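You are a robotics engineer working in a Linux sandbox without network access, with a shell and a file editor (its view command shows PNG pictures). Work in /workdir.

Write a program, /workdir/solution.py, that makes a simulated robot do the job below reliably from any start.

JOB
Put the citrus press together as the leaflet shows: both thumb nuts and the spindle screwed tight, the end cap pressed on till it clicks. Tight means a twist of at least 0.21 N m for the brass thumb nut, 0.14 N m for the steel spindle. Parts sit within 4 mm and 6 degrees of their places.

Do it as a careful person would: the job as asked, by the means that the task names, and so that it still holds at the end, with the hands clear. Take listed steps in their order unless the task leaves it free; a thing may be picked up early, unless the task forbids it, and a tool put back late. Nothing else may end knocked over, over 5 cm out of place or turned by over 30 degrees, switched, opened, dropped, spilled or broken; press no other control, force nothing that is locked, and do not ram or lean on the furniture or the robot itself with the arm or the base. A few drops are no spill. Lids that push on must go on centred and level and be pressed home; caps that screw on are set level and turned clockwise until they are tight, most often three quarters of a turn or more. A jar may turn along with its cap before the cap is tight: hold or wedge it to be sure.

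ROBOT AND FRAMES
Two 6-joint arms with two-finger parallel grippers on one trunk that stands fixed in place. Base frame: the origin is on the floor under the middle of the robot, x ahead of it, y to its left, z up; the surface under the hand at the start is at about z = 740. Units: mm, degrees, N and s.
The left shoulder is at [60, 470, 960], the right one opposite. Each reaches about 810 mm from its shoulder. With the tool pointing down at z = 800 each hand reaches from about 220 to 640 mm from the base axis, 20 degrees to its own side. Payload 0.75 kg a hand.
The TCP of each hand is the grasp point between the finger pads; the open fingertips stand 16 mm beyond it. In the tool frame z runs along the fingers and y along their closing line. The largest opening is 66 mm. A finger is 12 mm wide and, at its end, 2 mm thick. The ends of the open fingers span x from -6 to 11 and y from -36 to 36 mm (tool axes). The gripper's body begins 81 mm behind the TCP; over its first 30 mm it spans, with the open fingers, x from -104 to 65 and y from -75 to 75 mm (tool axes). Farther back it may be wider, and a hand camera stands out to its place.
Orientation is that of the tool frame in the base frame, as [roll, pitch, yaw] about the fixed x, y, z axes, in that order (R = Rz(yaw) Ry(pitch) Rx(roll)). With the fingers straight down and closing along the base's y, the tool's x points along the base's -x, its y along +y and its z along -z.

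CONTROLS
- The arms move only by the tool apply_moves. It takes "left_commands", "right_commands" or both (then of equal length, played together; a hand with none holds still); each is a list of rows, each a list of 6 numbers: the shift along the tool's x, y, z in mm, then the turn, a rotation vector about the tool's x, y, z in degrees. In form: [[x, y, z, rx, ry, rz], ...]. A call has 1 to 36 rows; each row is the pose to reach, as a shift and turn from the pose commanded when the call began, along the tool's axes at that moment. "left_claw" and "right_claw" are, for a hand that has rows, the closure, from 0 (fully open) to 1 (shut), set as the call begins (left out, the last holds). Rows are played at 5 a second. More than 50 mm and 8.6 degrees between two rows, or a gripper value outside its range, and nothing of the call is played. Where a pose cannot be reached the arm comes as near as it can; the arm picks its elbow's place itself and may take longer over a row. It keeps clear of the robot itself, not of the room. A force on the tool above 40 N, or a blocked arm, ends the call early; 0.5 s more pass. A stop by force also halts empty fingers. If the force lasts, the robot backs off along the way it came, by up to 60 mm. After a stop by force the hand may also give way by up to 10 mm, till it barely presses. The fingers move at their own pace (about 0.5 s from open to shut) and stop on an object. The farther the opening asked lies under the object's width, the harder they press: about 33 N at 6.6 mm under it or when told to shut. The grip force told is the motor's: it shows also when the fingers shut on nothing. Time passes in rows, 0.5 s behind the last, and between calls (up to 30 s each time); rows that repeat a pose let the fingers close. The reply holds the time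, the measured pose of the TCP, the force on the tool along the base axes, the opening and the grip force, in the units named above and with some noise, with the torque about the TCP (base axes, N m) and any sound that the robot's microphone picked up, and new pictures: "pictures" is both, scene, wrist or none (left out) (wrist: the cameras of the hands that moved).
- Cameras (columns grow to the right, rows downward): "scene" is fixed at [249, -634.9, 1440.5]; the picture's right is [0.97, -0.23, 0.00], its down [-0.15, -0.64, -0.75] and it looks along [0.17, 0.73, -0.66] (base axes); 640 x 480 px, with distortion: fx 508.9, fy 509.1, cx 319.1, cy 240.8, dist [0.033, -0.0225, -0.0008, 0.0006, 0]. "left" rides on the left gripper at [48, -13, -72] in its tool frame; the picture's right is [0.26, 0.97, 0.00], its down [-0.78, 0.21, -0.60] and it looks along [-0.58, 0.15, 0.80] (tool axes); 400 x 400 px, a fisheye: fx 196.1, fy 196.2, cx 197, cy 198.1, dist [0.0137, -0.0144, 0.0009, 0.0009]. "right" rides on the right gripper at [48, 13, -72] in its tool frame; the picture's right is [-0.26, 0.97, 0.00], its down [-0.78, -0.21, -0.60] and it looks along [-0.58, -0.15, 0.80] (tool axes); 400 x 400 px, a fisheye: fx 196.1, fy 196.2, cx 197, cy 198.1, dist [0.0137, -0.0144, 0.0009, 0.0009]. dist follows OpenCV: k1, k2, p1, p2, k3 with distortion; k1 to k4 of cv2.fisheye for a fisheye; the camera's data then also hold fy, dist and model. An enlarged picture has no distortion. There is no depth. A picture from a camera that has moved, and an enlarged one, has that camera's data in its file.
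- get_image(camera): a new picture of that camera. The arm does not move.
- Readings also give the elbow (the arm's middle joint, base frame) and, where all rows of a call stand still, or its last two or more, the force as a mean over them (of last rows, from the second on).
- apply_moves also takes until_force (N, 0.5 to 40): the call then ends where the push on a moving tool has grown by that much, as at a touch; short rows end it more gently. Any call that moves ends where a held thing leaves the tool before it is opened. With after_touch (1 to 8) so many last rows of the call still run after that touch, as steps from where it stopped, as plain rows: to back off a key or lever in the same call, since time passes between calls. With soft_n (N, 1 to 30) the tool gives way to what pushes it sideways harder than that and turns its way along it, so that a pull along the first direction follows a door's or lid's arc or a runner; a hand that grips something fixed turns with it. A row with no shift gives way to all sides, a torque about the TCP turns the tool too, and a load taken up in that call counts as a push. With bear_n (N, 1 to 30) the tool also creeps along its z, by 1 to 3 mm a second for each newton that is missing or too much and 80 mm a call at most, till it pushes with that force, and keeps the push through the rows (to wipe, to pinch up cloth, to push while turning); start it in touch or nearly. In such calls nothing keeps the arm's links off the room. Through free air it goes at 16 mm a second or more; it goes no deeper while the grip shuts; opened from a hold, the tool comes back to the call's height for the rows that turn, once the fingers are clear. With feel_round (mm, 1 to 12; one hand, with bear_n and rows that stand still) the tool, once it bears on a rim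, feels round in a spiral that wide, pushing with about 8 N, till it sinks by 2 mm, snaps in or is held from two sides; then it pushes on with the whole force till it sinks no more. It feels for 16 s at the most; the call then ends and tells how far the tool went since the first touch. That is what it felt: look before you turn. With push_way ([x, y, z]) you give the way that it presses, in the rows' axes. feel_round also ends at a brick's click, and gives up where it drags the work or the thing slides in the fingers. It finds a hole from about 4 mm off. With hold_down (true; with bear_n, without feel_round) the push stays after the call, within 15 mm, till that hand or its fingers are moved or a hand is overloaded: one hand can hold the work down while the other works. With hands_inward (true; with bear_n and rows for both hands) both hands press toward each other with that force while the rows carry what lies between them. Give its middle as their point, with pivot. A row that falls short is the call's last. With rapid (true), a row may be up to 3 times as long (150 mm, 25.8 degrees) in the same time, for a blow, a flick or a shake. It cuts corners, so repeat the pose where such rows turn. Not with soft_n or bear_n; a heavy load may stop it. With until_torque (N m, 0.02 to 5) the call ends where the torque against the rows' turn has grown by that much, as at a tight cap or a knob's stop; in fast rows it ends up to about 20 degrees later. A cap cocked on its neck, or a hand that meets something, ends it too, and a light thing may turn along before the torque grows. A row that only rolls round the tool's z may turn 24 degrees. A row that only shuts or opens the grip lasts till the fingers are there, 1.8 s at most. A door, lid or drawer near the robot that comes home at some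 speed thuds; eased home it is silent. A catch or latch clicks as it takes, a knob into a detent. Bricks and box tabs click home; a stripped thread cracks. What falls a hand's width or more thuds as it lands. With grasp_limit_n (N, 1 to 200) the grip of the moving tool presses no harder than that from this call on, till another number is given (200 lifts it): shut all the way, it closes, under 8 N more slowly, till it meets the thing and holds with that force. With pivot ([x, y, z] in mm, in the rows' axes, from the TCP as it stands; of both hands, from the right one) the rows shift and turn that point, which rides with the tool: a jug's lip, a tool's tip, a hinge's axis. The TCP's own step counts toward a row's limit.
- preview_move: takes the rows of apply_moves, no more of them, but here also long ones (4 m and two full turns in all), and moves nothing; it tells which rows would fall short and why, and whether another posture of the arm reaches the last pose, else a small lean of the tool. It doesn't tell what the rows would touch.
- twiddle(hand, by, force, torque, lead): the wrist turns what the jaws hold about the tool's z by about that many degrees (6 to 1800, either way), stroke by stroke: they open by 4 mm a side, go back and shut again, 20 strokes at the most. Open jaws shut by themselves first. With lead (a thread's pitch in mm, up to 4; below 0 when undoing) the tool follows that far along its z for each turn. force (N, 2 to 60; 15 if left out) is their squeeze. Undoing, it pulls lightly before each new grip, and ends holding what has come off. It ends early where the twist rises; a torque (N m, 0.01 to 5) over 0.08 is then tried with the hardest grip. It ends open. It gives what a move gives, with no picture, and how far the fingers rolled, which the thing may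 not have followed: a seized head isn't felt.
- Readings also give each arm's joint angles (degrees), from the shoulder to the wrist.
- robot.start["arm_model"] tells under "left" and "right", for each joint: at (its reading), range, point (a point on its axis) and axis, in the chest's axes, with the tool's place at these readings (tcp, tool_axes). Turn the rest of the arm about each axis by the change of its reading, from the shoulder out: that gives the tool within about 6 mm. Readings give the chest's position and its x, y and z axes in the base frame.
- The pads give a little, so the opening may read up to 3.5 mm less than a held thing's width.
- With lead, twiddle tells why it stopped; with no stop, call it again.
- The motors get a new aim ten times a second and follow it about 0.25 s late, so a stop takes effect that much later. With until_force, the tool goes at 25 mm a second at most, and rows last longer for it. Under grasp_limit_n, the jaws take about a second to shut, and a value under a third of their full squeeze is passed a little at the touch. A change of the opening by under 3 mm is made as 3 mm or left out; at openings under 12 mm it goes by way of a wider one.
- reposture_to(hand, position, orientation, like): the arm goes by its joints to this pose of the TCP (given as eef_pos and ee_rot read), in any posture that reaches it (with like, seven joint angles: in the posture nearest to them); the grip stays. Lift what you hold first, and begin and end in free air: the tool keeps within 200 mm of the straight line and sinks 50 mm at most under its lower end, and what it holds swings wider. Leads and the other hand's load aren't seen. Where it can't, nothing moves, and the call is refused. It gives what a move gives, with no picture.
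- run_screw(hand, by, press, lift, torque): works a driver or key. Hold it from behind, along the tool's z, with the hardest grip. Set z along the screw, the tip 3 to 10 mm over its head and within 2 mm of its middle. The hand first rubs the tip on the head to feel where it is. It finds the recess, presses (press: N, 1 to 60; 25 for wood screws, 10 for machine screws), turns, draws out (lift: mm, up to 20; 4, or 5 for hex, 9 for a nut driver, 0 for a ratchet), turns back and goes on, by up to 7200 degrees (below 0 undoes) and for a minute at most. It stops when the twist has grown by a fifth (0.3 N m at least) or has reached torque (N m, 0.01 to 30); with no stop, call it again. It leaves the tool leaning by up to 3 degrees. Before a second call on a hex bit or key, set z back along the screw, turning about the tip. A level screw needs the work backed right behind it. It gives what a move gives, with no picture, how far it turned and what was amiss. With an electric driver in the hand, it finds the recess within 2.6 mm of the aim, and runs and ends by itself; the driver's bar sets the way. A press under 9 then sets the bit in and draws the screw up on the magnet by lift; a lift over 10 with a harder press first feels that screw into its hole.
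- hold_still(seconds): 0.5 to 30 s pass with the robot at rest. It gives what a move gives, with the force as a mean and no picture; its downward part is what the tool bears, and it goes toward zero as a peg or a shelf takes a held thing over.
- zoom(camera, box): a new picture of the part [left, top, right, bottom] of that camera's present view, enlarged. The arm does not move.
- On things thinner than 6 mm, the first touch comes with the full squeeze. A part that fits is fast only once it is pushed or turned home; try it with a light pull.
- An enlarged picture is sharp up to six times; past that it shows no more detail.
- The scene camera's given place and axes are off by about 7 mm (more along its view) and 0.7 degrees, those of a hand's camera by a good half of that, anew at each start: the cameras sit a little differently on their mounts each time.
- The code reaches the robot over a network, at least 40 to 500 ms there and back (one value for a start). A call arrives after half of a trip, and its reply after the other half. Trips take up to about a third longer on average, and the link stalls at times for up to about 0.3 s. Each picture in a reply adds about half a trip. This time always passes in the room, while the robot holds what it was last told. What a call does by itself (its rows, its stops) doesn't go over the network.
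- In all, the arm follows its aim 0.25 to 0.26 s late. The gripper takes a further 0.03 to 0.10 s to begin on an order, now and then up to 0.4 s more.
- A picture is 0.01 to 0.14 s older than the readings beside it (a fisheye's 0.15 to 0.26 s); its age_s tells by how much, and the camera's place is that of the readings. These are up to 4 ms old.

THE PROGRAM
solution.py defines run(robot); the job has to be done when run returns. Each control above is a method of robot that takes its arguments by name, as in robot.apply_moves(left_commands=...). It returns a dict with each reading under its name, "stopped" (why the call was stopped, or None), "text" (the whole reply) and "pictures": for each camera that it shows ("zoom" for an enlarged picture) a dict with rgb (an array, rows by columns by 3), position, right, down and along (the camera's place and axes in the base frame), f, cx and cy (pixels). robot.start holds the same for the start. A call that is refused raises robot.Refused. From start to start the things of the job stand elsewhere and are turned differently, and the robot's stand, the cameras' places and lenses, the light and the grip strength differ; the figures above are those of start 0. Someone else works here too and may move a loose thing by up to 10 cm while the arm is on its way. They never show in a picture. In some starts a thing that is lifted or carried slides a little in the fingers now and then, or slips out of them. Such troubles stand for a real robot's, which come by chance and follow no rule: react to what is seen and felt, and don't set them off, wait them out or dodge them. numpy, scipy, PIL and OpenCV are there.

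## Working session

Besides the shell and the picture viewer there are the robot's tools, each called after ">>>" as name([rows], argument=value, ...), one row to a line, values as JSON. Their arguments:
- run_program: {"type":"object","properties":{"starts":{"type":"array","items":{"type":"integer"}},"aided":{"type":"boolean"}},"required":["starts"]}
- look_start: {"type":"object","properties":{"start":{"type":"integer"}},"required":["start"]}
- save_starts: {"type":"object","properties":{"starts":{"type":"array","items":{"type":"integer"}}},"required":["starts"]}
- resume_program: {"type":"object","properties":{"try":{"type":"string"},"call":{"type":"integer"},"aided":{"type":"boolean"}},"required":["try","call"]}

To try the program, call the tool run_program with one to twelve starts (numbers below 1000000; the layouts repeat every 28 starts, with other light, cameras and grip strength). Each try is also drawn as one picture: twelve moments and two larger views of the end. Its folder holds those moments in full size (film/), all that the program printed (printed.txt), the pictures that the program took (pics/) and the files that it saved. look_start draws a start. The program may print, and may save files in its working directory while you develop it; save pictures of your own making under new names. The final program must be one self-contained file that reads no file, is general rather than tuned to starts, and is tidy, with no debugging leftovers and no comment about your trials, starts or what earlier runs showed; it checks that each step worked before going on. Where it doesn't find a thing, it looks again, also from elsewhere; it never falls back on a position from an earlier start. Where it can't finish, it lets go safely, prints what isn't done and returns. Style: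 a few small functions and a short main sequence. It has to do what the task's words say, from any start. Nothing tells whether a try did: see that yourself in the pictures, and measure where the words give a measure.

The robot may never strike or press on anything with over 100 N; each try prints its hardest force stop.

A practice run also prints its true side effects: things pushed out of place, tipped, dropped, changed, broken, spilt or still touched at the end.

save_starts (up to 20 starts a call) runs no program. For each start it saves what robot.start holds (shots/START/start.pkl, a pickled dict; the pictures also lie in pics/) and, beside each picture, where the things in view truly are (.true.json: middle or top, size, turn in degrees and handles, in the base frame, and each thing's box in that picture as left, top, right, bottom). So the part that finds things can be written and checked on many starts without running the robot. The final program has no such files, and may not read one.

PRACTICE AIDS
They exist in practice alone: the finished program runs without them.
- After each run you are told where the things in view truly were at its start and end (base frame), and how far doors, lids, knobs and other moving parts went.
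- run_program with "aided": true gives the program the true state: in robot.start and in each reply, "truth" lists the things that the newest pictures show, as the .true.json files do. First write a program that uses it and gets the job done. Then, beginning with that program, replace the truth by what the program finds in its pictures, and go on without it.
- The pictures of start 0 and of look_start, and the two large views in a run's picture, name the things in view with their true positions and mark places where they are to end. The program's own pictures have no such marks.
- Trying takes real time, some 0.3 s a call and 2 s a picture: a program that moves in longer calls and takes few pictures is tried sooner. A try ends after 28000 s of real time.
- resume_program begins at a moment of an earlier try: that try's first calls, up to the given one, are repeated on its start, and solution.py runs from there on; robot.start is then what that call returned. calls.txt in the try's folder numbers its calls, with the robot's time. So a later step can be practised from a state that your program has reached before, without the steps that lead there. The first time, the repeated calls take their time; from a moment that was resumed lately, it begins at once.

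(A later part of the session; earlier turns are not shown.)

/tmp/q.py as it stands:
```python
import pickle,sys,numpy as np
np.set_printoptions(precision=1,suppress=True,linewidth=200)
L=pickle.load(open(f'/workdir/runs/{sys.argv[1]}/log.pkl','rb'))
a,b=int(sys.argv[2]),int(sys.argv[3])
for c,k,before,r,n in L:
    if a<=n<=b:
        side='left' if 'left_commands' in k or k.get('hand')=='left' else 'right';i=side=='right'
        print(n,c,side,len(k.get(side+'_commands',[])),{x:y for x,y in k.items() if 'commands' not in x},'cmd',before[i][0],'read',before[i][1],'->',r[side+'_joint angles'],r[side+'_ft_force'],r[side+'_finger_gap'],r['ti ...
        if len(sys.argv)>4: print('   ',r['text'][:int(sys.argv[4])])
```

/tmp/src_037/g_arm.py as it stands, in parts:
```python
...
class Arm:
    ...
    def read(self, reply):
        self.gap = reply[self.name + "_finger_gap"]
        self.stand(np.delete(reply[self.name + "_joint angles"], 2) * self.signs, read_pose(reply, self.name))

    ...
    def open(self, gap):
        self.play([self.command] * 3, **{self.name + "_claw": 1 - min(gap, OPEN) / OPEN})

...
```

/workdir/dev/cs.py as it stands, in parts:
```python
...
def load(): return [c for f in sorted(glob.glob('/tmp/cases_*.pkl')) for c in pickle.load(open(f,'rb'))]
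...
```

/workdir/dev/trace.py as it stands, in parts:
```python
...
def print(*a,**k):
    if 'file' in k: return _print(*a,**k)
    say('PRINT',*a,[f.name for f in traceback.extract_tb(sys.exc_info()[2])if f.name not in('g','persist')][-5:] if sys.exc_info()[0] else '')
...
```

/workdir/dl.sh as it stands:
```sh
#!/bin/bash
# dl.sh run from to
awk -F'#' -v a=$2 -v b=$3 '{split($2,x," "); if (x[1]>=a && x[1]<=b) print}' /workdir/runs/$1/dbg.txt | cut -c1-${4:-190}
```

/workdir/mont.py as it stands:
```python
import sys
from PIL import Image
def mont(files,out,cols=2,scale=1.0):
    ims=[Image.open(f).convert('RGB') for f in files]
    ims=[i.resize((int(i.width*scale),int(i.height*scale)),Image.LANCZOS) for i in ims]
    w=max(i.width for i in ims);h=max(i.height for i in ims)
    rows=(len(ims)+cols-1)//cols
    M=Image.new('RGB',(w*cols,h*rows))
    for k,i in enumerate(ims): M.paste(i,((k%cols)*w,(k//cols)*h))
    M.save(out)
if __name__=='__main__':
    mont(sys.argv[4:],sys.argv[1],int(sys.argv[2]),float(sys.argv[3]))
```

```bash
cd /workdir; python3 sm.py 038 | cut -c1-900
```

```text
== 038_start31 plate:l0 brack:l0 handw:l0 towed [554 162] 51 towed [504 199] 87 towed [483 233] 99 dish:l45 OK beake:l50 OK sleev:l55 OK sleev:r0 sleev:l62 ~ OK brack:l10 OK cone:l60 OK sieve:l45 OK reame:l45 OK sprin:l35 OK 
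  1038.8 #698 Trouble: the spring cannot be got to its place [put_in, fetch, next_move]
   
  1114.0 #784 Trouble: the spring cannot be got to its place [put_in, fetch, next_move]
   sprin:l55 
  1204.0 #878 Trouble: the left arm fell short [go, follow, follow, play, act]
   sprin:l55 
  1299.5 #979 Trouble: the left arm fell short [go, follow, follow, play, act]
   sprin:l55 
  1398.3 #1082 Trouble: the left arm fell short [go, follow, follow, play, act]
   sprin:l55 
  1495.7 #1179 Trouble: the left arm fell short [go, follow, follow, play, act]
   sprin:l55 ~ OK plate:l0 OK bridg:l0 OK nut:l25 OK n30 n33 OK nut:l38 OK n32 n26 OK spind:l90 spind:l70 OK n26 OK handw:l0 
  2504.8 #1825 Trouble: the handwheel is not where it was [put_in, fetch, pick, approach, confirm]
   handw:l25 (seated false) (seated false) 
  2630.9 #1957 Trouble: the handwheel does not sit in its place [put_in, release, inspect]
   handw:l0 (seated false) (seated false) 
  2766.2 #2091 Trouble: the handwheel does not sit in its place [put_in, release, inspect]
   OK cap:l0 ~ (seated false) OK (snap#2232) OK 
  2945.0 #2238 The press is put together. 
   | 2945.0 s, real 3846 s cpu 372 s 254 MB
== 038_start34 towed [437 148] 60 dish:l45 OK beake:l60 OK sleev:r55 OK sleev:l55 OK brack:l10 
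  468.7 #321 Trouble: the bracket is not where it was [put_in, fetch, pick, approach, confirm]
   brack:l10 ~ OK cone:l45 OK sieve:l0 OK reame:l0 OK sprin:r55 OK sprin:r55 sprin:l35 OK plate:l0 ~ OK bridg:l0 ~ OK nut:l0 OK n34 OK nut:l0 OK n34 OK spind:r55 OK n27 OK handw:l35 OK cap:l48 OK (snap#1281) OK 
  2033.0 #1288 The press is put together. 
   | 2033.0 s, real 2824 s cpu 212 s 251 MB
== 038_start35 beake:l25 cap:l37 nut:l38 dish:l0 brack:l25 (STOP#231) 
  324.6 #231 Trouble: stopped in row 5 (left hand): the held thing left the tool; the commanded pose is now the measured one [go, go, follow, follow, play]
   brack:l25 towed [547 28] 67 plate:l0 bridg:l0 sleev:r0 beake:l0 nut:l0 dish:l0 towed [503 71] 34 sleev:l0 towed [416 77] 11 towed [389 99] 27 sleev:l0 dish:l45 OK beake:l60 OK sleev:l62 OK sleev:r62 OK brack:l35 brack:l10 OK cone:r0 cone:l60 OK sieve:l45 OK reame:r0 reame:l35 OK sprin:r35 OK sprin:l35 OK plate:l0 OK bridg:l0 OK nut:l0 OK n35 OK nut:l0 OK n36 OK spind:r70 ~ OK n27 OK handw:l0 OK cap:l37 OK (snap#1769) OK 
  2755.6 #1776 The press is put together. 
   | 2755.6 s, real 3518 s cpu 313 s 272 MB
== 038_start36 plate:l0 cap:l25 nut:r0 handw:l25 towed [441 35] -118 towed [395 78] -152 towed [379 89] -164 dish:l45 OK beake:l50 OK sleev:r55 OK sleev:r55 OK brack:l10 ~ ~ OK cone:r60 OK sieve:r45 OK reame:r45 OK sprin:l35 ~ OK sprin:r35 OK plate:l0 (STOP#805) 
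  1186.0 #805 Trouble: stopped in row 5 (left hand): the held thing left the tool; the commanded pose is now the measured one [go, go, follow, follow, play]
   plate:l0 OK bridg:l0 OK nut:l0 OK n24 n33 OK nut:r25 OK n32 n32 OK spind:r40 ~ OK n29 OK handw:l25 OK cap:l37 OK (snap#1530) OK 
  2320.4 #1537 The press is put together. 
   | 2320.4 s, real 3154 s cpu 240 s 251 MB
== 038_start37 MISSING ['spindle'] plate:l0 plate:l0 brack:l10 dish:l45 (STOP#245) towed [474 15] 91 towed [472 120] 90 towed [440 177] 104 dish:l45 OK beake:r50 beake:l60 OK sleev:r55 ~ OK sleev:r35 sleev:l62 ~ OK plate:r25 brack:l25 brack:l10 OK cone:l45 OK sieve:r0 sieve:l0 OK reame:r0 reame:l0 OK sprin:r55 OK sprin:r35 sprin:l35 OK plate:r25 plate:l35 OK bridg:l0 OK nut:l25 OK n30 n27 OK nut:l38 ~ OK n31 n34 OK MISSING ['spindle'] 
  2096.5 #1405 Trouble: the spindle was not found [screw_on, put_in, fetch]
   MISSING ['spindle'] MISSING ['spindle'] 
  2188.3 #1498 Trouble: the spindle was not found [screw_on, put_in, fetch]
   spind:r90 spind:l40 OK n29 OK handw:l25 OK cap:r0 cap:l0 OK (snap#1878) OK 
  2786.6 #1885 The press is put together. 
   | 2786.6 s, real 3525 s cpu 325 s 262 MB
== 038_start38 sprin:l35 cap:l0 nut:l0 towed [456 63] -6 
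  391.6 #239 Trouble: the left arm fell short [go, follow, follow, play, act]
   towed [358 92] 2 dish:l45 OK beake:l60 OK sleev:r62 OK sleev:r62 OK brack:l10 OK cone:r45 OK sieve:r45 
  1042.3 #635 Trouble: the pip sieve is not where it was [put_in, fetch, pick, approach, confirm]
   sieve:r45 OK reame:r45 OK sprin:r35 OK sprin:r55 ~ ~ ~ 
  1507.0 #930 Trouble: the spring does not go in [put_in, pass_gate]
   
  1523.2 #937 Trouble: there is no place to put the spring down [get_clear]
   
  1528.7 #940 Trouble: there is no place to put the spring down [get_clear]
   
  1534.2 #943 Trouble: there is no place to put the spring down [get_clear]
   
  1539.7 #946 Trouble: there is no place to put the spring down [get_clear]
   
  1545.1 #949 Trouble: there is no place to put the spring down [get_clear]
   
  1550.8 #952 Trouble: there is no place to put the spring down [get_clear]
   
  1556.2 #955 Given up (too many tries). Not done: spring, press plate, bridge, thumb nut, thumb nut, spindle, handwheel, end cap [run]
   | 1556.2 s, real 2042 s cpu 160 s 272 MB
== 038_start39 beake:r25 nut:l25 dish:l0 towed [559 -24] 115 plate:l0 plate:l0 plate:l0 plate:l0 plate:l0 brack:l10 nut:l0 dish:l25 towed [524 65] 108 towed [503 163] 103 towed [490 250] 99 dish:r25 dish:l45 OK beake:l60 OK sleev:l55 ~ OK sleev:r35 sleev:l62 OK brack:l44 brack:l10 ~ OK cone:r0 cone:l60 OK sieve:r0 sieve:l45 OK reame:r0 reame:l0 OK sprin:r35 sprin:l35 OK sprin:r35 sprin:l35 OK plate:l0 ~ ~ OK bridg:l0 OK nut:l0 OK n27 n27 n24 OK nut:l48 ~ OK n28 n27 n35 OK spind:r70 spind:l70 ~ OK n27 OK handw:r0 handw:l25 OK cap:r37 cap:l0 OK (snap#2025) OK 
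  3800.8 #2031 The press is put together. 
   | 3800.8 s, real 4538 s cpu 375 s 268 MB
== 038_start40 MISSING ['sleeve'] beake:l0 nut:l0 handw:l0 towed [405 78] 52 towed [383 92] 37 dish:l45 OK beake:l50 ~ OK MISSING ['sleeve'] sleev:r62 OK MISSING ['sleeve'] 
  592.3 #416 Trouble: the sleeve was not found [put_in, fetch]
   sleev:l55 ~ OK brack:l10 ~ OK handw:l0 cone:r0 (STOP#658) 
  959.1 #658 Trouble: stopped in row 7 (right hand): the held thing left the tool; the commanded pose is now the measured one [travel, fly, follow, follow, play]
   cone:r0 cone:l0 OK sieve:r0 sieve:l0 OK reame:r0 reame:l0 OK sprin:l35 OK sprin:l35 OK plate:l0 (STOP#1083) 
  1584.2 #1083 Trouble: stopped in row 5 (left hand): the held thing left the tool; the commanded pose is now the measured one [go, go, follow, follow, play]
   plate:l0 OK bridg:l0 OK nut:l0 OK n33 OK nut:l25 OK n33 OK spind:r125 spind:r70 OK n30 OK handw:l0 OK cap:l37 OK (snap#1774) OK 
  2703.1 #1781 The press is put together. 
   | 2703.1 s, real 3465 s cpu 361 s 261 MB
== 038_start41 plate:l0 brack:l25 towed [466 78] 93 towed [431 130] 68 dish:l45 OK beake:r35 beake:l60 OK sleev:r62 OK sleev:l62 OK brack:l25 brack:l10 ~ OK cone:l60 OK sieve:l0 OK reame:r0 reame:l0 OK sprin:r35 OK sprin:r35 sprin:l35 OK plate:l0 OK bridg:l0 OK nut:l25 OK n27 n35 OK nut:l25 OK n31 n31 OK spind:r55 OK n29 OK handw:r45 ~ (seated false) (seated false) 
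  2013.5 #1358 Trouble: the handwheel does not sit in its place [put_in, release, inspect]
   handw:l0 OK cap:r48 ~ ~ 
  2214.4 #1538 Trouble: the right arm cannot go there in a straight line [press_on, put_in, pass_gate, go, go]
   cap:l0 OK (snap#1697) OK 
  2404.2 #1704 The press is put together. 
   | 2404.2 s, real 3291 s cpu 250 s 270 MB
== 038_start42 sieve:l0 towed [427 144] -17 towed [387 137] -4 dish:l45 OK beake:l60 
  399.4 #235 Trouble: the beaker is not where it was [put_in, fetch, pick, approach, confirm]
   beake:l50 OK sleev:r55 OK sleev:r55 OK brack:l10 OK cone:l0 OK sieve:l0 OK reame:r45 OK sprin:l35 OK sprin:r55 OK plate:l0 OK bridg:l0 OK nut:l0 OK n32 n32 OK nut:r48 OK n30 n33 OK 
  1715.7 #1101 Trouble: the spindle cannot be got to its place [screw_on, put_in, fetch, next_move]
   
  1815.9 #1190 Trouble: the spindle cannot be got to its place [screw_on, put_in, fetch, next_move]
   
  1917.6 #1286 Trouble: the spindle cannot be got to its place [screw_on, put_in, fetch, next_move]
   spind:r90 spind:l70 OK n26 OK handw:l25 OK cap:r48 OK (snap#1627) OK 
  2478.9 #1634 The press is put together. 
   | 2478.9 s, real 3743 s cpu 664 s 255 MB
== 038_start43 MISSING ['pip sieve'] plate:l0 beake:l25 nut:l25 brack:l44 (STOP#253) towed [439 43] 70 towed [437 139] 84 towed [403  112] 68 dish:l45 ~ OK beake:l60 OK sleev:r55 ~ OK sleev:r35 sleev:l62 ~ OK brack:l25 brack:l10 ~ OK cone:l60 
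  1116.9 #648 Trouble: the left arm fell short [fly, follow, follow, play, act]
   MISSING ['pip sieve'] cone:l60 
  1236.8 #743 Trouble: the juice cone is not where it was [put_in, fetch, pick, approach, confirm]
   MISSING ['pip sieve'] cone:r60 
  1356.2 #836 Trouble: the juice cone is not where it was [put_in, fetch, pick, approach, confirm]
   MISSING ['pip sieve'] cone:l45 
  1477.4 #935 Trouble: the juice cone is not where it was [put_in, fetch, pick, approach, confirm]
   MISSING ['pip sieve'] cone:r60 
  1596.0 #1033 Trouble: the juice cone is not where it was [put_in, fetch, pick, approach, confirm]
   MISSING ['pip sieve'] cone:l60 
  1721.7 #1128 Trouble: the juice cone is not where it was [put_in, fetch, pick, approach, confirm]
   MISSING ['pip sieve'] cone:l45 
  1839.2 #1223 Trouble: the juice cone is not where it was [put_in, fetch, pick, approach, confirm]
   
  1858.2 #1231 Given up (too many tries). Not done: juice cone, pip sieve, reamer, spring, spring, press plate, bridge, thumb nut, thumb nut, spindle, handwheel, end cap [run]
   | 1858.2 s, real 2094 s cpu 168 s 235 MB
== 038_start56 handw:l0 towed [410 67] 54 nut:l0 towed [372 86] 29 dish:l45 OK beake:l60 OK sleev:r62 OK sleev:l55 OK brack:l10 OK cone:l60 OK sieve:l45 OK reame:r0 reame:l0 OK sprin:r35 OK sprin:l35 OK plate:l0 OK bridg:l0 OK nut:l0 OK n30 n36 OK nut:l38 OK n33 OK 
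  1748.0 #1120 Trouble: the spindle cannot be got to its place [screw_on, put_in, fetch, next_move]
   
  1845.3 #1210 Trouble: the spindle cannot be got to its place [screw_on, put_in, fetch, next_move]
   
  1944.2 #1303 Trouble: the spindle cannot be got to its place [screw_on, put_in, fetch, next_move]
   spind:r90 spind:r40 OK n27 OK handw:l0 (seated false) OK cap:l0 OK (snap#1675) OK 
  2536.0 #1682 The press is put together. 
   | 2536.0 s, real 3897 s cpu 803 s 266 MB
```

```bash
cd /workdir; ls shots | tr '\n' ' '; python3 - <<'EOF'
import json,glob
for s in (15,):
    for f in glob.glob(f'shots/{s}/pics/*scene*.true.json'):
        d=json.load(open(f))
        for t in (d if isinstance(d,list) else d.get('things',d)):
            print(t.get('name'),t.get('middle'))
EOF
grep -E "MISSING" runs/038_start43/dbg.txt | head -3 | cut -c1-700
```

```text
0 1 10 11 12 13 14 15 16 17 18 19 2 20 21 22 23 3 4 5 6 7 8 9 press base None
black drip dish None
juice beaker None
wide red bracket None
juice cone None
brass pip sieve None
ribbed reamer None
black sleeve None
return spring None
black sleeve None
return spring None
domed press plate None
narrow red bridge None
black handwheel None
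brass thumb nut None
brass thumb nut None
 138.7 #118 base(449,-5,-0) sleev(352,-353,-0) reame(326,-127,0) sleev(646,-237,0) bridg(328,228,-0) rack(508,-268,-0) brack(612,25,-0) dish(534,276,0) cap(608,-97,-0) handw(272,-23,-0) nut(344,-44,-0) cone(323,-212,0) beake(533,166,-0) nut(270,47,0) plate(408,204,0) sprin(565,-106,-0) spind(696,-284,13,T90) sprin(399,-358,-0) MISSING ['pip sieve']
1203.5 #731 base(403,113,-0) sleev(382,59,20) reame(326,-127,0) sleev(425,166,20) bridg(327,228,-0) rack(508,-268,-0) brack(403,113,105) dish(404,112,15) cap(607,-97,-0) handw(271,-23,-0) nut(288,105,0) cone(324,-212,0) beake(405,112,19) nut(269,47,0) plate(467,329,-0) sprin(565,-106,-0) spind(696,-283,13,T90) sprin(399,-357,-0) MISSING ['pip sieve']
1329.7 #826 base(403,113,-0) sleev(382,59,20) reame(325,-127,0) sleev(425,166,20) bridg(327,228,-0) rack(508,-268,-0) brack(403,113,105) dish(404,113,15) cap(607,-97,-0) handw(271,-23,-0) nut(288,105,-0) cone(324,-212,0) beake(405,112,19) nut(268,47,-0) plate(467,329,-0) sprin(564,-106,-0) spind(696,-283,13,T90) sprin(399,-358,-0) MISSING ['pip sieve']
```

View /workdir/runs/038_start43/film.png

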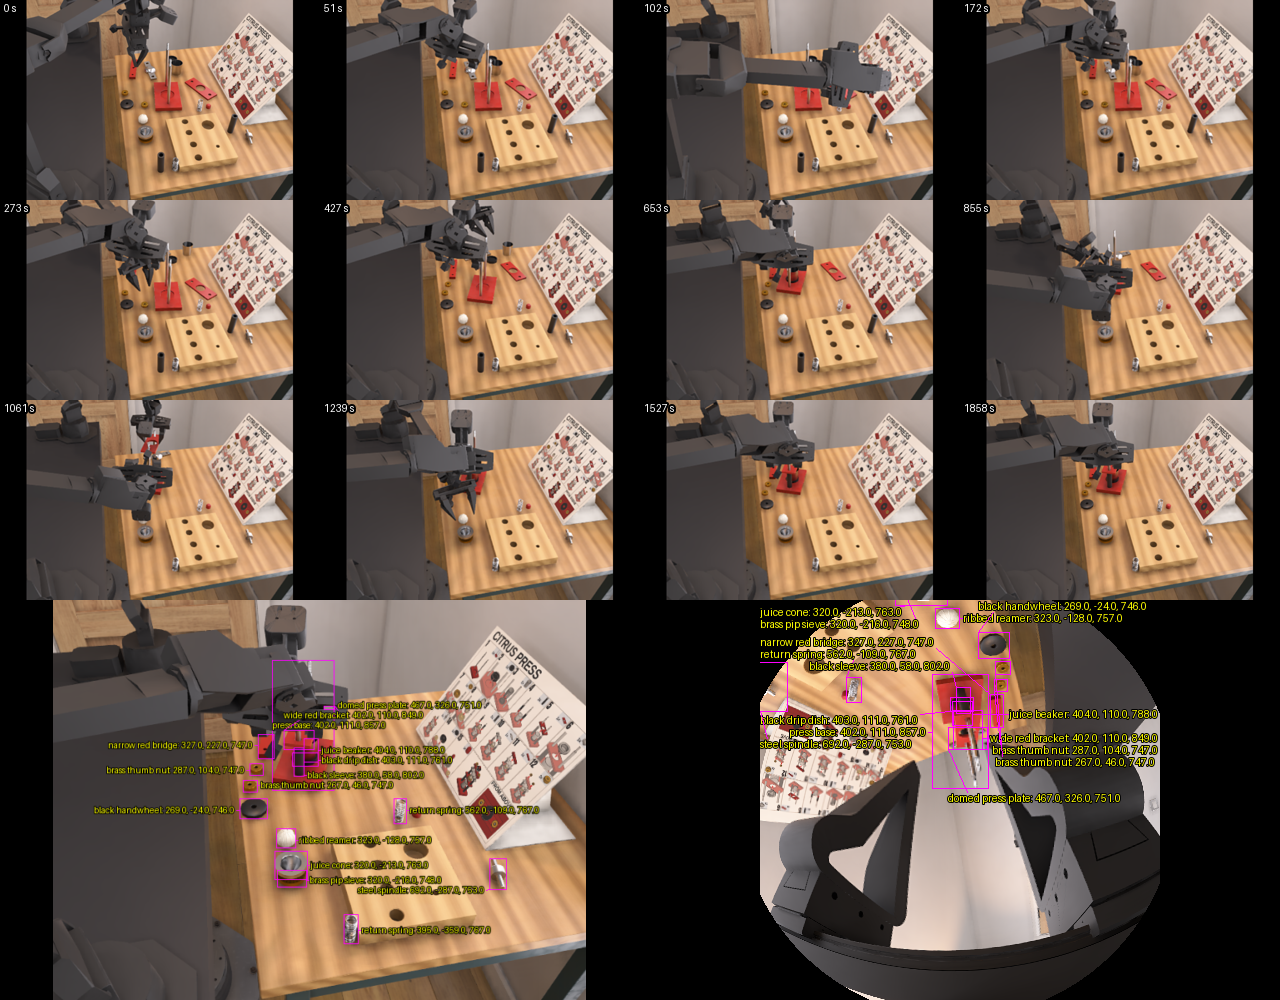

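```bash
cd /workdir; python3 - <<'EOF'
import glob,re,collections,os
res=collections.defaultdict(list)
for d in sorted(glob.glob('runs/0*_start*')):
    r,s=re.match(r'runs/(\d+)_start(\d+)',d).groups()
    if int(r)<26: continue
    t=open(d+'/dbg.txt').read() if os.path.exists(d+'/dbg.txt') else ''
    full='spind' in t and 'snap' in t
    res[int(s)%28].append(r+('+' if 'put together' in t and full else '-' if 'Given up' in t else '?'))
for k in range(28): print(k,*res[k])
EOF
ls shots/15 shots/15/pics; python3 -c "
import json;d=json.load(open('/workdir/shots/15/pics/'+[f for f in __import__('os').listdir('/workdir/shots/15/pics') if 'scene' in f and 'true' in f][0]));print(str(d)[:900])"
```

```text
0 031- 036- 038+
1 026? 027? 028? 029? 036+ 037-
2 031- 036+
3 031+ 038+
4 036+
5 030? 031- 036+ 037?
6 032+ 035? 038+
7 032+ 035? 038+
8 031- 032+ 035? 038+
9 032? 038+
10 038-
11 032+ 038+
12 032+ 035? 038+
13 033+ 035? 038+
14 033- 035? 036+ 037- 038+
15 038-
16 033+ 035?
17 032+
18 033+
19 031- 032?
20 033- 036+
21 033- 036+
22 033+
23 033+
24 036+ 037-
25 036+ 037?
26 036+
27 036+ 037-
shots/15:
pics
start.pkl

shots/15/pics:
000_left.json
000_left.png
000_left.true.json
000_right.json
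000_right.png
000_right.true.json
000_scene.json
000_scene.png
000_scene.true.json
{'time_s': 0.0, 'things': [{'name': 'press base', 'centre': [447.0, -7.0, 857.0], 'size': [170.0, 110.0, 235.0], 'yaw': -98.0, 'tilt': 0, 'foot_top_z': [740.0, 975.0], 'box': [280, 152, 361, 278]}, {'name': 'black drip dish', 'centre': [534.0, 273.0, 747.0], 'size': [58.0, 58.0, 14.0], 'yaw': 69.0, 'tilt': 0, 'foot_top_z': [740.0, 754.0], 'box': [298, 156, 323, 173]}, {'name': 'juice beaker', 'centre': [532.0, 163.0, 770.0], 'size': [56.0, 56.0, 60.0], 'yaw': -75.0, 'tilt': 0, 'foot_top_z': [740.0, 800.0], 'box': [316, 160, 342, 197]}, {'name': 'wide red bracket', 'centre': [610.0, 21.0, 744.0], 'size': [152.0, 58.0, 8.0], 'yaw': 116.0, 'tilt': 0, 'foot_top_z': [740.0, 748.0], 'box': [353, 197, 435, 243]}, {'name': 'juice cone', 'centre': [320.0, -213.0, 763.0], 'size': [58.0, 58.0, 29.0], 'yaw': 56.0, 'tilt': 0, 'foot_top_z': [749.0, 778.0], 'box': [264, 308, 305, 341]}, {'name': 'brass
```

>>> save_starts(starts=[24,25,26,27,43,71])

```text
shots/24: start.pkl, pics/000_scene.true.json, pics/000_right.true.json, pics/000_left.true.json
shots/25: start.pkl, pics/000_scene.true.json, pics/000_right.true.json, pics/000_left.true.json
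shots/26: start.pkl, pics/000_scene.true.json, pics/000_right.true.json, pics/000_left.true.json
shots/27: start.pkl, pics/000_scene.true.json, pics/000_right.true.json, pics/000_left.true.json
shots/43: start.pkl, pics/000_scene.true.json, pics/000_right.true.json, pics/000_left.true.json
shots/71: start.pkl, pics/000_scene.true.json, pics/000_right.true.json, pics/000_left.true.json
```

```bash
cd /workdir; python3 - <<'EOF'
import json,glob
for s in list(range(28))+[43,71]:
    seen={}
    for f in glob.glob(f'shots/{s}/pics/*.true.json'):
        for t in json.load(open(f))['things']:
            if t['foot_top_z'][0]>740.6 or t.get('tilt',0)>3 and 'spindle' not in t['name']: seen[t['name']+str(t['centre'])]=(t['foot_top_z'][0]-740,t.get('tilt'))
    print(s,seen)
EOF
grep -h -m1 MISSING runs/03[1-8]_*/dbg.txt | grep -oE '[a-z]+\([-0-9]+,[-0-9]+,([1-9][0-9]*)(,T[0-9]+)?\)' | grep -v ',13,T90' | sort | uniq -c
```

```text
0 {}
1 {}
2 {}
3 {'juice cone[325.0, -68.0, 755.0]': (-2.0, 4)}
4 {'juice cone[313.0, -208.0, 770.0]': (16.0, 0)}
5 {}
6 {}
7 {}
8 {'juice cone[638.0, -267.0, 755.0]': (-22.0, 43)}
9 {}
10 {}
11 {'black sleeve[628.0, -278.0, 787.0]': (5.0, 0)}
12 {}
13 {}
14 {}
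15 {'juice cone[320.0, -213.0, 763.0]': (9.0, 0)}
16 {}
17 {'juice cone[649.0, -230.0, 755.0]': (-18.0, 42), 'black sleeve[549.0, -111.0, 787.0]': (5.0, 0)}
18 {}
19 {'juice cone[635.0, -220.0, 755.0]': (-23.0, 42)}
20 {}
21 {'juice cone[467.0, -137.0, 755.0]': (-18.0, 42)}
22 {}
23 {}
24 {}
25 {}
26 {'juice cone[372.0, -328.0, 755.0]': (-22.0, 43)}
27 {}
43 {'juice cone[320.0, -213.0, 763.0]': (9.0, 0)}
71 {'juice cone[320.0, -213.0, 763.0]': (9.0, 0)}
      1 cone(312,-210,17)
      1 cone(376,-327,5,T42)
      1 cone(474,-132,5,T42)
      1 cone(640,-226,5,T42)
      2 cone(643,-268,5,T42)
      1 cone(643,-269,5,T42)
      1 cone(647,-238,5,T42)
      1 sleev(631,-280,8)
      1 spind(550,-423,5,T3)
      1 spind(552,-422,7)
```

```bash
cd /workdir; cat dev/lib.py dev/replay.py; cat dev/y1.py | head -60; ./dl.sh 038_start43 735 745 200
```

```text
import glob,pickle,time,sys,os
exec(''.join(open(f).read() for f in sorted(glob.glob('/workdir/src/[a-y]_*.py'))))
exec(open('/workdir/dev/show.py').read())
np.set_printoptions(precision=2,suppress=True,linewidth=200)
class Fake:
    def __init__(s,start): s.start=start
NAMES={'press base':BASE,'black drip dish':DISH,'juice beaker':BEAKER,'wide red bracket':BRACKET,'juice cone':CONE,'brass pip sieve':SIEVE,'ribbed reamer':REAMER,'black sleeve':SLEEVE,'return spring':SPRING,'domed press plate':PLATE,'narrow red bridge':BRIDGE,'black handwheel':WHEEL,'brass thumb nut':NUT,'steel spindle':SPINDLE}
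def truth(s):
    import json
    T={}
    for c in ['scene','left','right']:
        for t in json.load(open(f'/workdir/shots/{s%28}/pics/000_{c}.true.json'))['things']: T[(t['name'],tuple(t['centre']))]=t
    return [(NAMES[t['name']],shift(*t['centre'][:2],t['foot_top_z'][0])@about('z',t['yaw'])) for t in T.values() if t['name'] in NAMES]
exec(open('/workdir/dev/dbg.py').read().split('import types')[1].split('def show_things')[0].split('def checkpoint')[0]+'class Kept'+open('/workdir/dev/dbg.py').read().split('class Kept')[1].split('def show_things')[0]);DBG={}
import json
def replies(run):
    "yields (n, control, reply or picture)"
    log=[l for l in pickle.load(open(f'{run}/log.pkl','rb'))];k=0;files=iter(sorted(glob.glob(f'{run}/pics/*_zoom.json'),key=lambda f:int(f.split('/')[-1].split('_')[0])))
    for line in open(f'{run}/calls.txt'):
        n,_,_,c=line.split()[:4];n=int(n)
        if c=='zoom':
            f=next(files);p=json.load(open(f));p['rgb']=cv2.imread(f[:-4]+'png')[...,::-1];yield n,c,p
        elif k<len(log): yield n,c,log[k][3];k+=1
def views_of(run,w,upto=10**9):
    for n,c,r in replies(run):
        if n>upto: break
        if c=='zoom':
            a=min(w.arms,key=lambda a:norm((tool_at(a.side,a.reading)@a.given_mount)[:3,3]-r['position']))
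            a.stand(a.reading,camera_pose(r)@inv(a.given_mount));v=View(r,a);v.n=n;yield a,v
        else:
            for a in w.arms: a.read(r)
class Replay:
    "plays back a run's replies whatever is asked"
    class Refused(Exception): pass
    def __init__(s,run,start=None):
        s.start=start or pickle.load(open(f'/workdir/shots/{int(run.split("start")[-1].split("_")[0])}/start.pkl','rb'));s.it=replies(run)
    def __getattr__(s,c):
        def f(**k):
            n,got,r=next(s.it)
            if got!=c: raise SystemExit(f'replay diverged at {n}: asked {c}, recorded {got}')
            return {'pictures':{'zoom':r}} if c=='zoom' else r
        return f
START=int(os.getcwd().split('start')[-1].split('_')[0]) if 'start' in os.getcwd() else 0
def exp_torque(world):
    persist(world, bring_base_near); persist(world, *STEPS[11])
    place, thread = STEPS[12][1:]
    thing = persist(world, put_in, place); arm = come_over(world, thing, place); snug=False
    for _ in range(22):
        roll(arm, -ROLL - arm.command[5], arm.hold.opening)
        left = height_of(world, thing) - thread.end
        steer(arm, upright_over(arm, place, thread.end + left), 1.2, step=8)
        if snug and left < 1.5: break
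        snug = run_down(arm, 360 * (left - 0.5) / thread.pitch) or left < 0.3
        thing.local = raised(thing.local, -np.clip(left, 0, thread.pitch * ROLL / 180))
    checkpoint(world,'snug')
    for rep_ in range(2):
      for dx,dz,step in ((0,0,2),(-2.5,0,2),(-5,0,2),(2,0,2),(0,-4.5,2),(-2.5,-4.5,2),(-2.5,-4.5,1),(-2.5,-4.5,6)):
        roll(arm, (-100,20)[rep_] - arm.command[5], arm.hold.opening)
        height_of(world, thing)
        T=upright_over(arm, place, thread.end + dz)@shift(dx)
        steer(arm, T, 0.7, step=8)
        free=[roll(arm,2,arm.hold.opening,0) for _ in range(4)]
        at=(inv(arm.pose)@thing.pose)[:3,3]
        tw=[roll(arm, 1, 0, 6, grasp_limit_n=200)];g=arm.gap
        for _ in range(9): tw.append(roll(arm,step,0,0))
        say('TRIAL',dx,dz,step,'at',at.round(1),'free',np.array(free),'tw',np.array(tw),'gap',g,arm.gap,DBG['r']['left_grasp_force'])
    roll(arm, -arm.command[5], arm.hold.opening)
    steer(arm, upright_over(arm, place, thread.end-3), 0.7, step=8)
    for tq in (0.22,0.3,0.45):
        r=arm.act('twiddle',hand='left',by=30,force=60,torque=tq,lead=1.25);say('TWIDDLE',tq,[l for l in r['text'].split('\n') if not re.match('(left|right)_|chest|time',l)])
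    let_go(arm)
def flip_to(world,thing,lean):
    for k in range(4):
        goal=spots(world,thing,(),lean)[0]
        if angle(thing.pose[:3,2],UP)>lean-15: return
        here=visits(world,thing,thing.pose)
        m=move_aside(world,thing,spots(world,thing,(),lean))
        if not m:
            f=relay(world,thing,here,visits(world,thing,goal),90);m=f[1] if f else move_aside(world,thing,spots(world,thing,(),0))
        if not m: say('NO MOVE');return
        set_down(m)
def exp_flip(world,kinds):
    for kind in kinds:
        def one(world,_):
            thing=min((t for t in world.loose() if t.kind is kind),key=lambda t:t.pose[2,2])
            flip_to(world,thing,180)
        def back(world,_):
            for _ in range(5):
                thing=min((t for t in world.loose() if t.kind is kind),key=lambda t:t.pose[2,2])
                say('STATE',kind.name,round(angle(thing.pose[:3,2],UP)))
                if thing.pose[2,2]>.99: return
                set_down(next_move(world,[thing],spots(world,thing,(),0)[0])[0])
        try:
            globals()['TRIES']=2
            try: persist(world,one,Place(kind,0,0,0))
            except Trouble: [get_clear(a) for a in world.arms]
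            for t in [t for t in world.loose() if t.kind is kind]: world.lose(t)
            look_round(world);globals()['TRIES']=3
            persist(world,back,Place(kind,0,0,0))
        except Exception: say(traceback.format_exc()[-600:])
def exp_spindle(world):
    def go(world,_):
1218.7 #736 PICK juice cone left [ 324. -212.] -> [403. 113. 833.] tilt 60 cost 7.6
1234.4 #739     follow l 52 to [ -67.   54.   60.  131.   -9. -128.] dq [-0.1 -0.1  0.1 -1.4  0.   1.2]
1236.8 #742   look l r53 X cone 0.70 n385 s6.5
1236.8 #743   look l r67 rack 0.88 n331 s1.9; X cone 0.88 n211 s9.2
1236.8 #743 PRINT Trouble: the juice cone is not where it was ['put_in', 'fetch', 'pick', 'approach', 'confirm']
```

```bash
cd /workdir; ./dl.sh 038_start38 835 940 175 | grep -v follow | cut -c8-
```

```text
#835   look l r30 base 0.76 n92 s0.8; spring 0.49 n139 s1.8
#836     go r by [ 0.5 -0.9 -5.1] err [ 0.6 -0.5 -0.8] 0.26 F [ 3.  7. -0.] 
#837     go r by [ -0.6   0.5 -10.2] err [1.5 0.3 0.8] 0.50 F [1. 2. 2.] T
#838   look r r30 base 0.79 n68 s0.8; spring 0.67 n143 s1.8
#839   look l r30 base 0.77 n78 s0.5; spring 0.50 n144 s0.7
#839  gate 206.5 spring offset [ 0.59 -7.02  2.13] [-0.58 -0.12 -7.02]
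#840     go r by [ -0.8  -1.6 -80.7] err [1.9 1.5 3.7] 0.81 F [1. 4. 2.] T
#841     go r by [ -1.9  -1.5 -12.7] err [2.  1.2 3.2] 1.02 F [1. 2. 2.] T
#842   look r r30 base 0.88 n24 s0.6; bracket 0.88 n225 s3.0; sleeve 1.00 n17 s0.4; cone 0.72 n100 s0.6; spring 0.68 n140 s1.3; sieve 0.99 n74 s0.6
#843   look l r30 base 0.75 n167 s2.4; bracket 0.72 n174 s0.6; sleeve 0.95 n65 s0.7; reamer 0.68 n61 s0.9; cone 0.74 n82 s0.2; spring 0.59 n123 s1.9; sieve 0.93 n102 s0
#845     go r by [ 0.  0. 25.] err [-1.   0.8  1.4] 0.47 F [ 0.  1. -4.] 
#846     go r by [ -0.1   0.9 118.1] err [-0.4  1.4  0.1] 0.39 F [-2. -5. -2.] 
#850   look l r42 base 0.86 n140 s1.2; bracket 0.82 n160 s1.1; sleeve 0.96 n49 s0.5; reamer 0.75 n76 s0.5; cone 0.74 n74 s0.6; spring 0.75 n123 s0.7; sieve 0.91 n87 s0.
#851   look r r42 base 0.68 n128 s0.8; bracket 0.75 n142 s1.3; sleeve 0.54 n48 s0.6; reamer 0.83 n81 s1.1; cone 0.69 n72 s0.4; spring 0.85 n100 s1.7; sieve 0.96 n94 s0.
#851 DONE spring offset [0. 0. 0.] [0. 0. 0.]
#851 CHECKPOINT spring-
#853 PICK spring right [ 319. -362.] -> [416.  95. 853.] tilt 55 cost 3.5
#859   look r r40 spring 0.75 n206 s1.6
#860     go r by [  1.4   0.1 -64.5] err [-1.8  0.8 -0.3] 0.09 F [-0. -0.  1.] 
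#861   look r r40 spring 0.61 n195 s1.2
#862     go r by [ 2.2 -0.2 -0.7] err [-0.9  0.4 -0.2] 0.24 F [ 0. -1. -0.] 
#863     go r by [  0.9  -0.4 -26.6] err [-3.6  0.9  0.6] 0.50 F [-2.  0.  3.] 
#864     go r by [ 3.6 -0.9 -0.6] err [-3.1  0.7 -0.3] 0.49 F [-1.  1.  2.] 
#865     go r by [ 3.1 -0.7  0.3] err [-2.   0.4 -0.2] 0.40 F [-1.  1.  2.] 
#866     go r by [ 2.  -0.4  0.2] err [-0.9  0.3  0.1] 0.26 F [-2. -0.  2.] 
#868     go r by [ 0.  0. 15.] err [0.1 0.3 0.3] 0.30 F [ 2.  0. -3.] 
#869     go r by [ 0.6 -0.9 75.9] err [-0.3  0.1  0.6] 0.26 F [-0.  0. -3.] 
#870   look r r40 spring 0.59 n155 s2.2
#870   held gap 18.2 in hand [-0.74  0.1  -0.73 -0.08  3.71  0.11]
#874   look r r40 spring 0.68 n169 s3.7
#875   look r r30 base 0.60 n94 s0.4; spring 0.58 n140 s1.6
#876   look l r30 base 0.87 n69 s0.9; spring 0.38 n138 s1.4
#877     go r by [  2.9  -4.6 -17.5] err [ 1.  -0.7 -0.7] 0.52 F [ 6.  6. -0.] 
#878   look r r30 base 0.58 n183 s0.9; spring 0.58 n142 s3.4
#879   look l r30 base 0.85 n81 s0.4; spring 0.39 n137 s1.6
#880     go r by [ 0.6  1.2 -3.6] err [-0.1 -0.3  0. ] 0.47 F [3. 5. 1.] 
#881     go r by [  0.2   0.3 -11. ] err [ 1.2 -0.3 -3.6] 0.44 F [-0.  0.  2.] T
#882   look r r30 base 0.74 n171 s1.8; spring 0.60 n133 s3.1
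#883   look l r30 base 0.78 n71 s0.8; spring 0.38 n142 s2.0
#883  gate 235 spring offset [  0.57 -10.33   0.73] [ -0.57   0.04 -10.33]
#884     go r by [  0.5  -0.7 -11.3] err [-0.4  0.2 -3.8] 0.41 F [1. 1. 2.] T
#885   look r r30 base 0.89 n150 s0.4; spring 0.62 n136 s1.1
#886   look l r30 base 0.85 n73 s0.7; spring 0.36 n146 s1.4
#887     go r by [ 2.1 -0.7  0.3] err [-0.1  0.5 -5.6] 0.51 F [ 6.  5. -0.] 
#888     go r by [ 0.1 -0.5  5.6] err [1.2 0.3 1.8] 0.44 F [ 1.  2. -2.] 
#889     go r by [-1.2 -0.3 -1.8] err [-0.1  0.1  1.2] 0.33 F [ 5.  6. -1.] 
#890     go r by [  0.   -0.1 -12.2] err [-0.5  1.2 -0.4] 0.35 F [0. 1. 2.] T
#891   look r r30 base 0.97 n114 s0.4; spring 0.60 n125 s2.5
#892   look l r30 base 0.81 n73 s0.9; spring 0.38 n153 s1.7
#893     go r by [ 2.6 -3.7 12.1] err [-1.3  1.7  0.3] 0.34 F [ 1.  2. -2.] T
#894   look r r40 base 0.67 n106 s0.4; spring 0.62 n159 s1.6
#895   look r r30 base 0.67 n243 s0.9; spring 0.64 n123 s1.2
#896   look l r30 base 0.82 n79 s0.9; spring 0.34 n152 s0.8
#897     go r by [ 3.5 -4.9 -2.6] err [-2.3  4.4  4.6] 1.01 F [-1.  1.  2.] 
#898     go r by [ 2.4 -4.4 -4.6] err [-2.5  4.2  3.2] 0.80 F [1. 4. 3.] 
#899     go r by [ 2.5 -4.2 -3.2] err [-2.1  1.9 -1.2] 0.12 F [1. 2. 3.] 
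#900     go r by [ 2.1 -1.9  1.2] err [-2.   1.3  1.3] 0.76 F [-4. -3. -2.] 
#901     go r by [  2.2  -1.3 -12.3] err [-0.6  2.4  5.6] 0.98 F [-1. -1.  7.] T
#901  WIGGLE spring offset [3.38 5.92 0.92] [-0.59  3.32  5.92]
#903     go r by [ 0.5 -2.4 -3.7] err [-1.7  2.2  4.1] 0.56 F [ 4.  9. -0.] T
#904     go r by [ 1.7 -2.2 -6. ] err [-1.7  2.2  5.8] 0.83 F [0. 0. 9.] T
#904  wiggled spring offset [3.42 6.05 0.83] [-1.53  3.05  6.05]
#905   look r r30 base 0.95 n112 s0.7; spring 0.61 n137 s2.7
#906   look l r30 base 0.79 n68 s0.4; X spring 0.29 n156 s1.4
#907   look l r40 base 0.73 n42 s0.1; spring 0.36 n146 s1.3
#908     go r by [ 2.6 -3.   3.2] err [ 1.2 -0.7 -0.7] 0.27 F [ 4.  5. -1.] T
#909   look r r40 base 0.74 n100 s0.3; spring 0.60 n166 s1.1
#910   look r r30 base 0.88 n158 s0.4; spring 0.62 n139 s1.4
#911   look l r30 base 0.78 n78 s0.5; spring 0.34 n153 s2.6
#912     go r by [  0.5  -0.6 -10.6] err [1.  2.2 6. ] 1.00 F [2. 3. 8.] T
#912  WIGGLE spring offset [3.24 6.35 0.91] [1.25 2.99 6.35]
#914     go r by [-1.1 -2.2 -3.7] err [-1.1  2.1  3.2] 0.46 F [ 5.  9. -1.] T
#915     go r by [ 1.2 -2.1 -5.5] err [-1.1  2.   5.5] 0.72 F [2. 4. 6.] T
#915  wiggled spring offset [2.71 5.68 0.71] [-0.76  2.6   5.68]
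#916   look r r30 base 0.99 n127 s0.5; spring 0.69 n134 s1.7
#917   look l r30 base 0.78 n70 s0.4; spring 0.41 n158 s1.4
#918     go r by [ 2.9 -1.3  3.5] err [ 0.7  0.4 -1.5] 0.27 F [ 3.  5. -2.] T
#919   look r r40 base 0.67 n124 s0.5; spring 0.65 n161 s0.7
#920   look r r30 base 0.77 n212 s0.4; spring 0.68 n132 s0.8
#921   look l r30 base 0.78 n77 s0.3; spring 0.36 n151 s0.9
#922     go r by [ 1.  -0.1 -2.8] err [ 0.6  0.2 -0.1] 0.20 F [1. 1. 2.] 
#923     go r by [ -0.6  -0.2 -10.9] err [0.6 1.9 8.7] 1.00 F [-1. -2.  6.] T
#923  WIGGLE spring offset [2.79 9.03 0.94] [0.72 2.69 9.03]
#925     go r by [-0.7 -1.9 -3.7] err [-0.7  2.   3.8] 0.42 F [ 4.  8. -2.] T
#926     go r by [ 0.8 -2.  -8.8] err [0.  2.1 8.6] 1.00 F [-4. -2.  7.] T
#926  wiggled spring offset [2.96 8.92 0.96] [0.14 2.95 8.92]
#927   look r r30 base 0.89 n210 s0.4; spring 0.65 n146 s2.9
#928   look l r30 base 0.69 n75 s0.2; spring 0.34 n155 s1.6
#929     go r by [ 1.9 -2.7  1.7] err [-0.6  1.4 -2.6] 0.47 F [ 3.  5. -2.] T
#930   look r r40 base 0.81 n150 s0.2; spring 0.55 n177 s1.6
#930 PRINT Trouble: the spring does not go in ['put_in', 'pass_gate']
#935     go r by [ 0.   0.  40.4] err [ 3.  -2.3 -1.6] 0.36 F [ 1.  1. -3.] 
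#936     go r by [ 0.  0. 15.] err [ 0.2 -0.3 -1.6] 0.33 F [ 0.  2. -3.] 
#937   look r r40 spring 0.59 n165 s1.3
#937 PRINT Trouble: there is no place to put the spring down ['get_clear']
#939     go r by [ 0.  0. 15.] err [-0.3  0.2 -1. ] 0.29 F [ 2.  1. -3.] 
#940   look r r40 spring 0.58 n171 s1.0
#940 PRINT Trouble: there is no place to put the spring down ['get_clear']
```

```bash
cd /workdir; python3 mont.py /tmp/m.png 4 0.62 runs/038_start38/v0{885,886,891,892,905,906,927,928}.jpg; python3 /tmp/q.py 038_start38 853 858 0 | cut -c1-250;  python3 /tmp/q.py 038_start38 881 904 0 | cut -c1-250 | grep -v '^ *$'
```

```text
853 reposture_to right 0 {'hand': 'right', 'position': [323.76270130568054, -207.84098108092508, 1062.2693657291059], 'orientation': [-177.0918473364281, -72.32982516773893, 83.37052308359505], 'like': [15.999851445590506, -11.54213981087713, 0.0, 13
    
854 apply_moves right 16 {} cmd [ 16.  -11.5 130.   82.7  64.8  67.1] read [ 16.  -11.2 129.9  82.1  64.8  67.4] -> [4.4, -6.1, 0.0, 136.8, 7.0, 16.0, 55.3] [0.0, 0.6, 2.5] 36.5 1384.4
    
855 apply_moves right 18 {} cmd [  4.2  -6.1 136.8   6.1  15.4  55.6] read [  4.4  -6.1 136.8   7.   16.   55.4] -> [-8.9, 0.0, 0.0, 144.4, -79.2, -39.5, 42.6] [-0.1, 0.3, 2.6] 36.5 1388.8
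    
856 apply_moves right 8 {} cmd [ -9.   -0.1 144.4 -79.3 -39.7  42.5] read [ -8.9   0.  144.3 -79.2 -39.5  42.7] -> [-13.9, 2.4, 0.0, 147.3, -112.4, -60.6, 37.6] [0.3, 0.1, -0.1] 36.5 1391.3
    
857 reposture_to right 0 {'hand': 'right', 'position': [307.42014472348086, -365.59787957748534, 881.4987130535802], 'orientation': [177.10735866576653, 54.04187478996958, -104.57874604009007], 'like': [-14.096686946098187, 2.284746835837957, 0.0, 14
    
858 apply_moves right 3 {'right_claw': np.float64(0.4545454545454546)} cmd [ -14.1    2.3  147.3 -112.5  -61.1   37.4] read [ -14.1    2.5  147.4 -112.5  -60.8   37.5] -> [-14.1, 2.5, 0.0, 147.4, -112.5, -60.8, 37.4] [0.4, 1.4, 1.5] 36.5 1393.8
    
881 apply_moves right 5 {} cmd [ 47.8  36.9  53.4  44.3  52.2 -61.6] read [ 48.   38.6  53.2  43.5  52.9 -61.2] -> [48.0, 38.8, 0.0, 55.8, 45.1, 50.8, -63.6] [-0.2, 0.4, 1.8] 18.2 1430.6
884 apply_moves right 2 {} cmd [ 47.8  38.6  55.1  45.7  51.  -63.6] read [ 48.1  38.6  56.   45.1  50.9 -63.5] -> [48.0, 38.9, 0.0, 58.5, 47.4, 49.1, -66.8] [0.8, 0.6, 2.1] 18.2 1433.6
887 apply_moves right 2 {} cmd [ 47.7  38.4  58.5  48.   48.5 -67. ] read [ 48.   38.7  58.7  47.4  49.2 -66.8] -> [47.8, 38.9, 0.0, 59.8, 49.3, 48.1, -68.7] [5.7, 5.4, -0.1] 18.2 1436.2
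888 apply_moves right 2 {} cmd [ 47.5  36.9  59.5  49.6  48.1 -68.9] read [ 47.8  38.9  59.9  49.4  48.1 -68.7] -> [47.8, 38.5, 0.0, 59.4, 48.7, 48.2, -68.3] [1.3, 2.0, -1.9] 18.2 1437.5
889 apply_moves right 2 {} cmd [ 47.6  36.1  58.6  49.1  48.2 -68.3] read [ 47.8  38.4  59.4  48.8  48.2 -68.3] -> [47.8, 38.2, 0.0, 60.1, 49.4, 47.8, -68.7] [5.0, 6.4, -0.6] 18.2 1438.7
890 apply_moves right 6 {} cmd [ 47.7  36.   59.7  49.5  47.8 -68.6] read [ 47.8  38.2  60.1  49.5  47.8 -68.8] -> [48.0, 38.7, 0.0, 61.5, 50.7, 46.4, -70.6] [0.3, 1.3, 1.5] 18.2 1440.8
893 apply_moves right 6 {} cmd [ 47.8  38.5  61.1  50.7  46.5 -70.4] read [ 48.1  38.5  61.7  50.7  46.5 -70.5] -> [48.0, 38.0, 0.0, 60.0, 48.2, 48.1, -67.8] [0.9, 2.4, -2.1] 18.2 1444.3
897 apply_moves right 3 {} cmd [ 47.6  35.7  58.8  47.9  48.4 -67.4] read [ 48.   37.7  60.1  48.1  48.2 -67.6] -> [48.7, 39.1, 0.0, 54.8, 40.0, 52.4, -60.6] [-1.0, 0.8, 2.4] 18.2 1448.7
898 apply_moves right 2 {} cmd [ 48.3  38.8  54.3  39.7  52.7 -60.1] read [ 48.7  39.1  54.8  40.1  52.3 -60.5] -> [48.7, 39.1, 0.0, 54.9, 39.8, 52.4, -60.5] [1.3, 4.0, 2.7] 18.2 1450.0
899 apply_moves right 2 {} cmd [ 48.   39.   54.8  39.7  53.1 -60.2] read [ 48.7  39.1  54.9  39.9  52.3 -60.5] -> [48.5, 39.3, 0.0, 55.0, 39.8, 52.8, -60.4] [1.2, 1.7, 3.3] 18.2 1451.2
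900 apply_moves right 2 {} cmd [ 47.9  39.   54.8  39.7  53.3 -60.2] read [ 48.5  39.3  55.2  39.9  52.7 -60.3] -> [48.4, 39.4, 0.0, 54.4, 39.3, 53.6, -60.5] [-4.4, -2.6, -1.6] 18.2 1452.5
901 apply_moves right 6 {} cmd [ 47.8  38.5  54.1  39.7  53.4 -60.5] read [ 48.4  39.4  54.4  39.4  53.6 -60.5] -> [48.2, 39.7, 0.0, 55.6, 41.5, 52.2, -62.2] [-1.1, -1.4, 7.2] 18.2 1454.5
902 apply_moves right 36 {} cmd [ 47.6  39.7  55.7  41.2  52.  -62.6] read [ 48.2  39.7  55.7  41.6  52.1 -62.2] -> [48.4, 39.4, 0.0, 56.0, 40.9, 51.8, -61.9] [3.5, 9.1, -0.7] 18.2 1462.7
903 apply_moves right 1 {} cmd [ 47.7  37.3  55.8  41.   52.5 -62. ] read [ 48.4  39.3  56.1  41.   51.7 -61.9] -> [48.4, 39.4, 0.0, 56.0, 40.9, 51.9, -61.9] [4.5, 8.7, -0.5] 18.2 1463.7
904 apply_moves right 4 {} cmd [ 47.7  37.3  55.8  41.   52.5 -62. ] read [ 48.4  39.4  56.   40.9  51.9 -61.8] -> [48.4, 39.3, 0.0, 56.3, 41.3, 51.7, -62.3] [0.2, 0.4, 8.7] 18.2 1465.3
```

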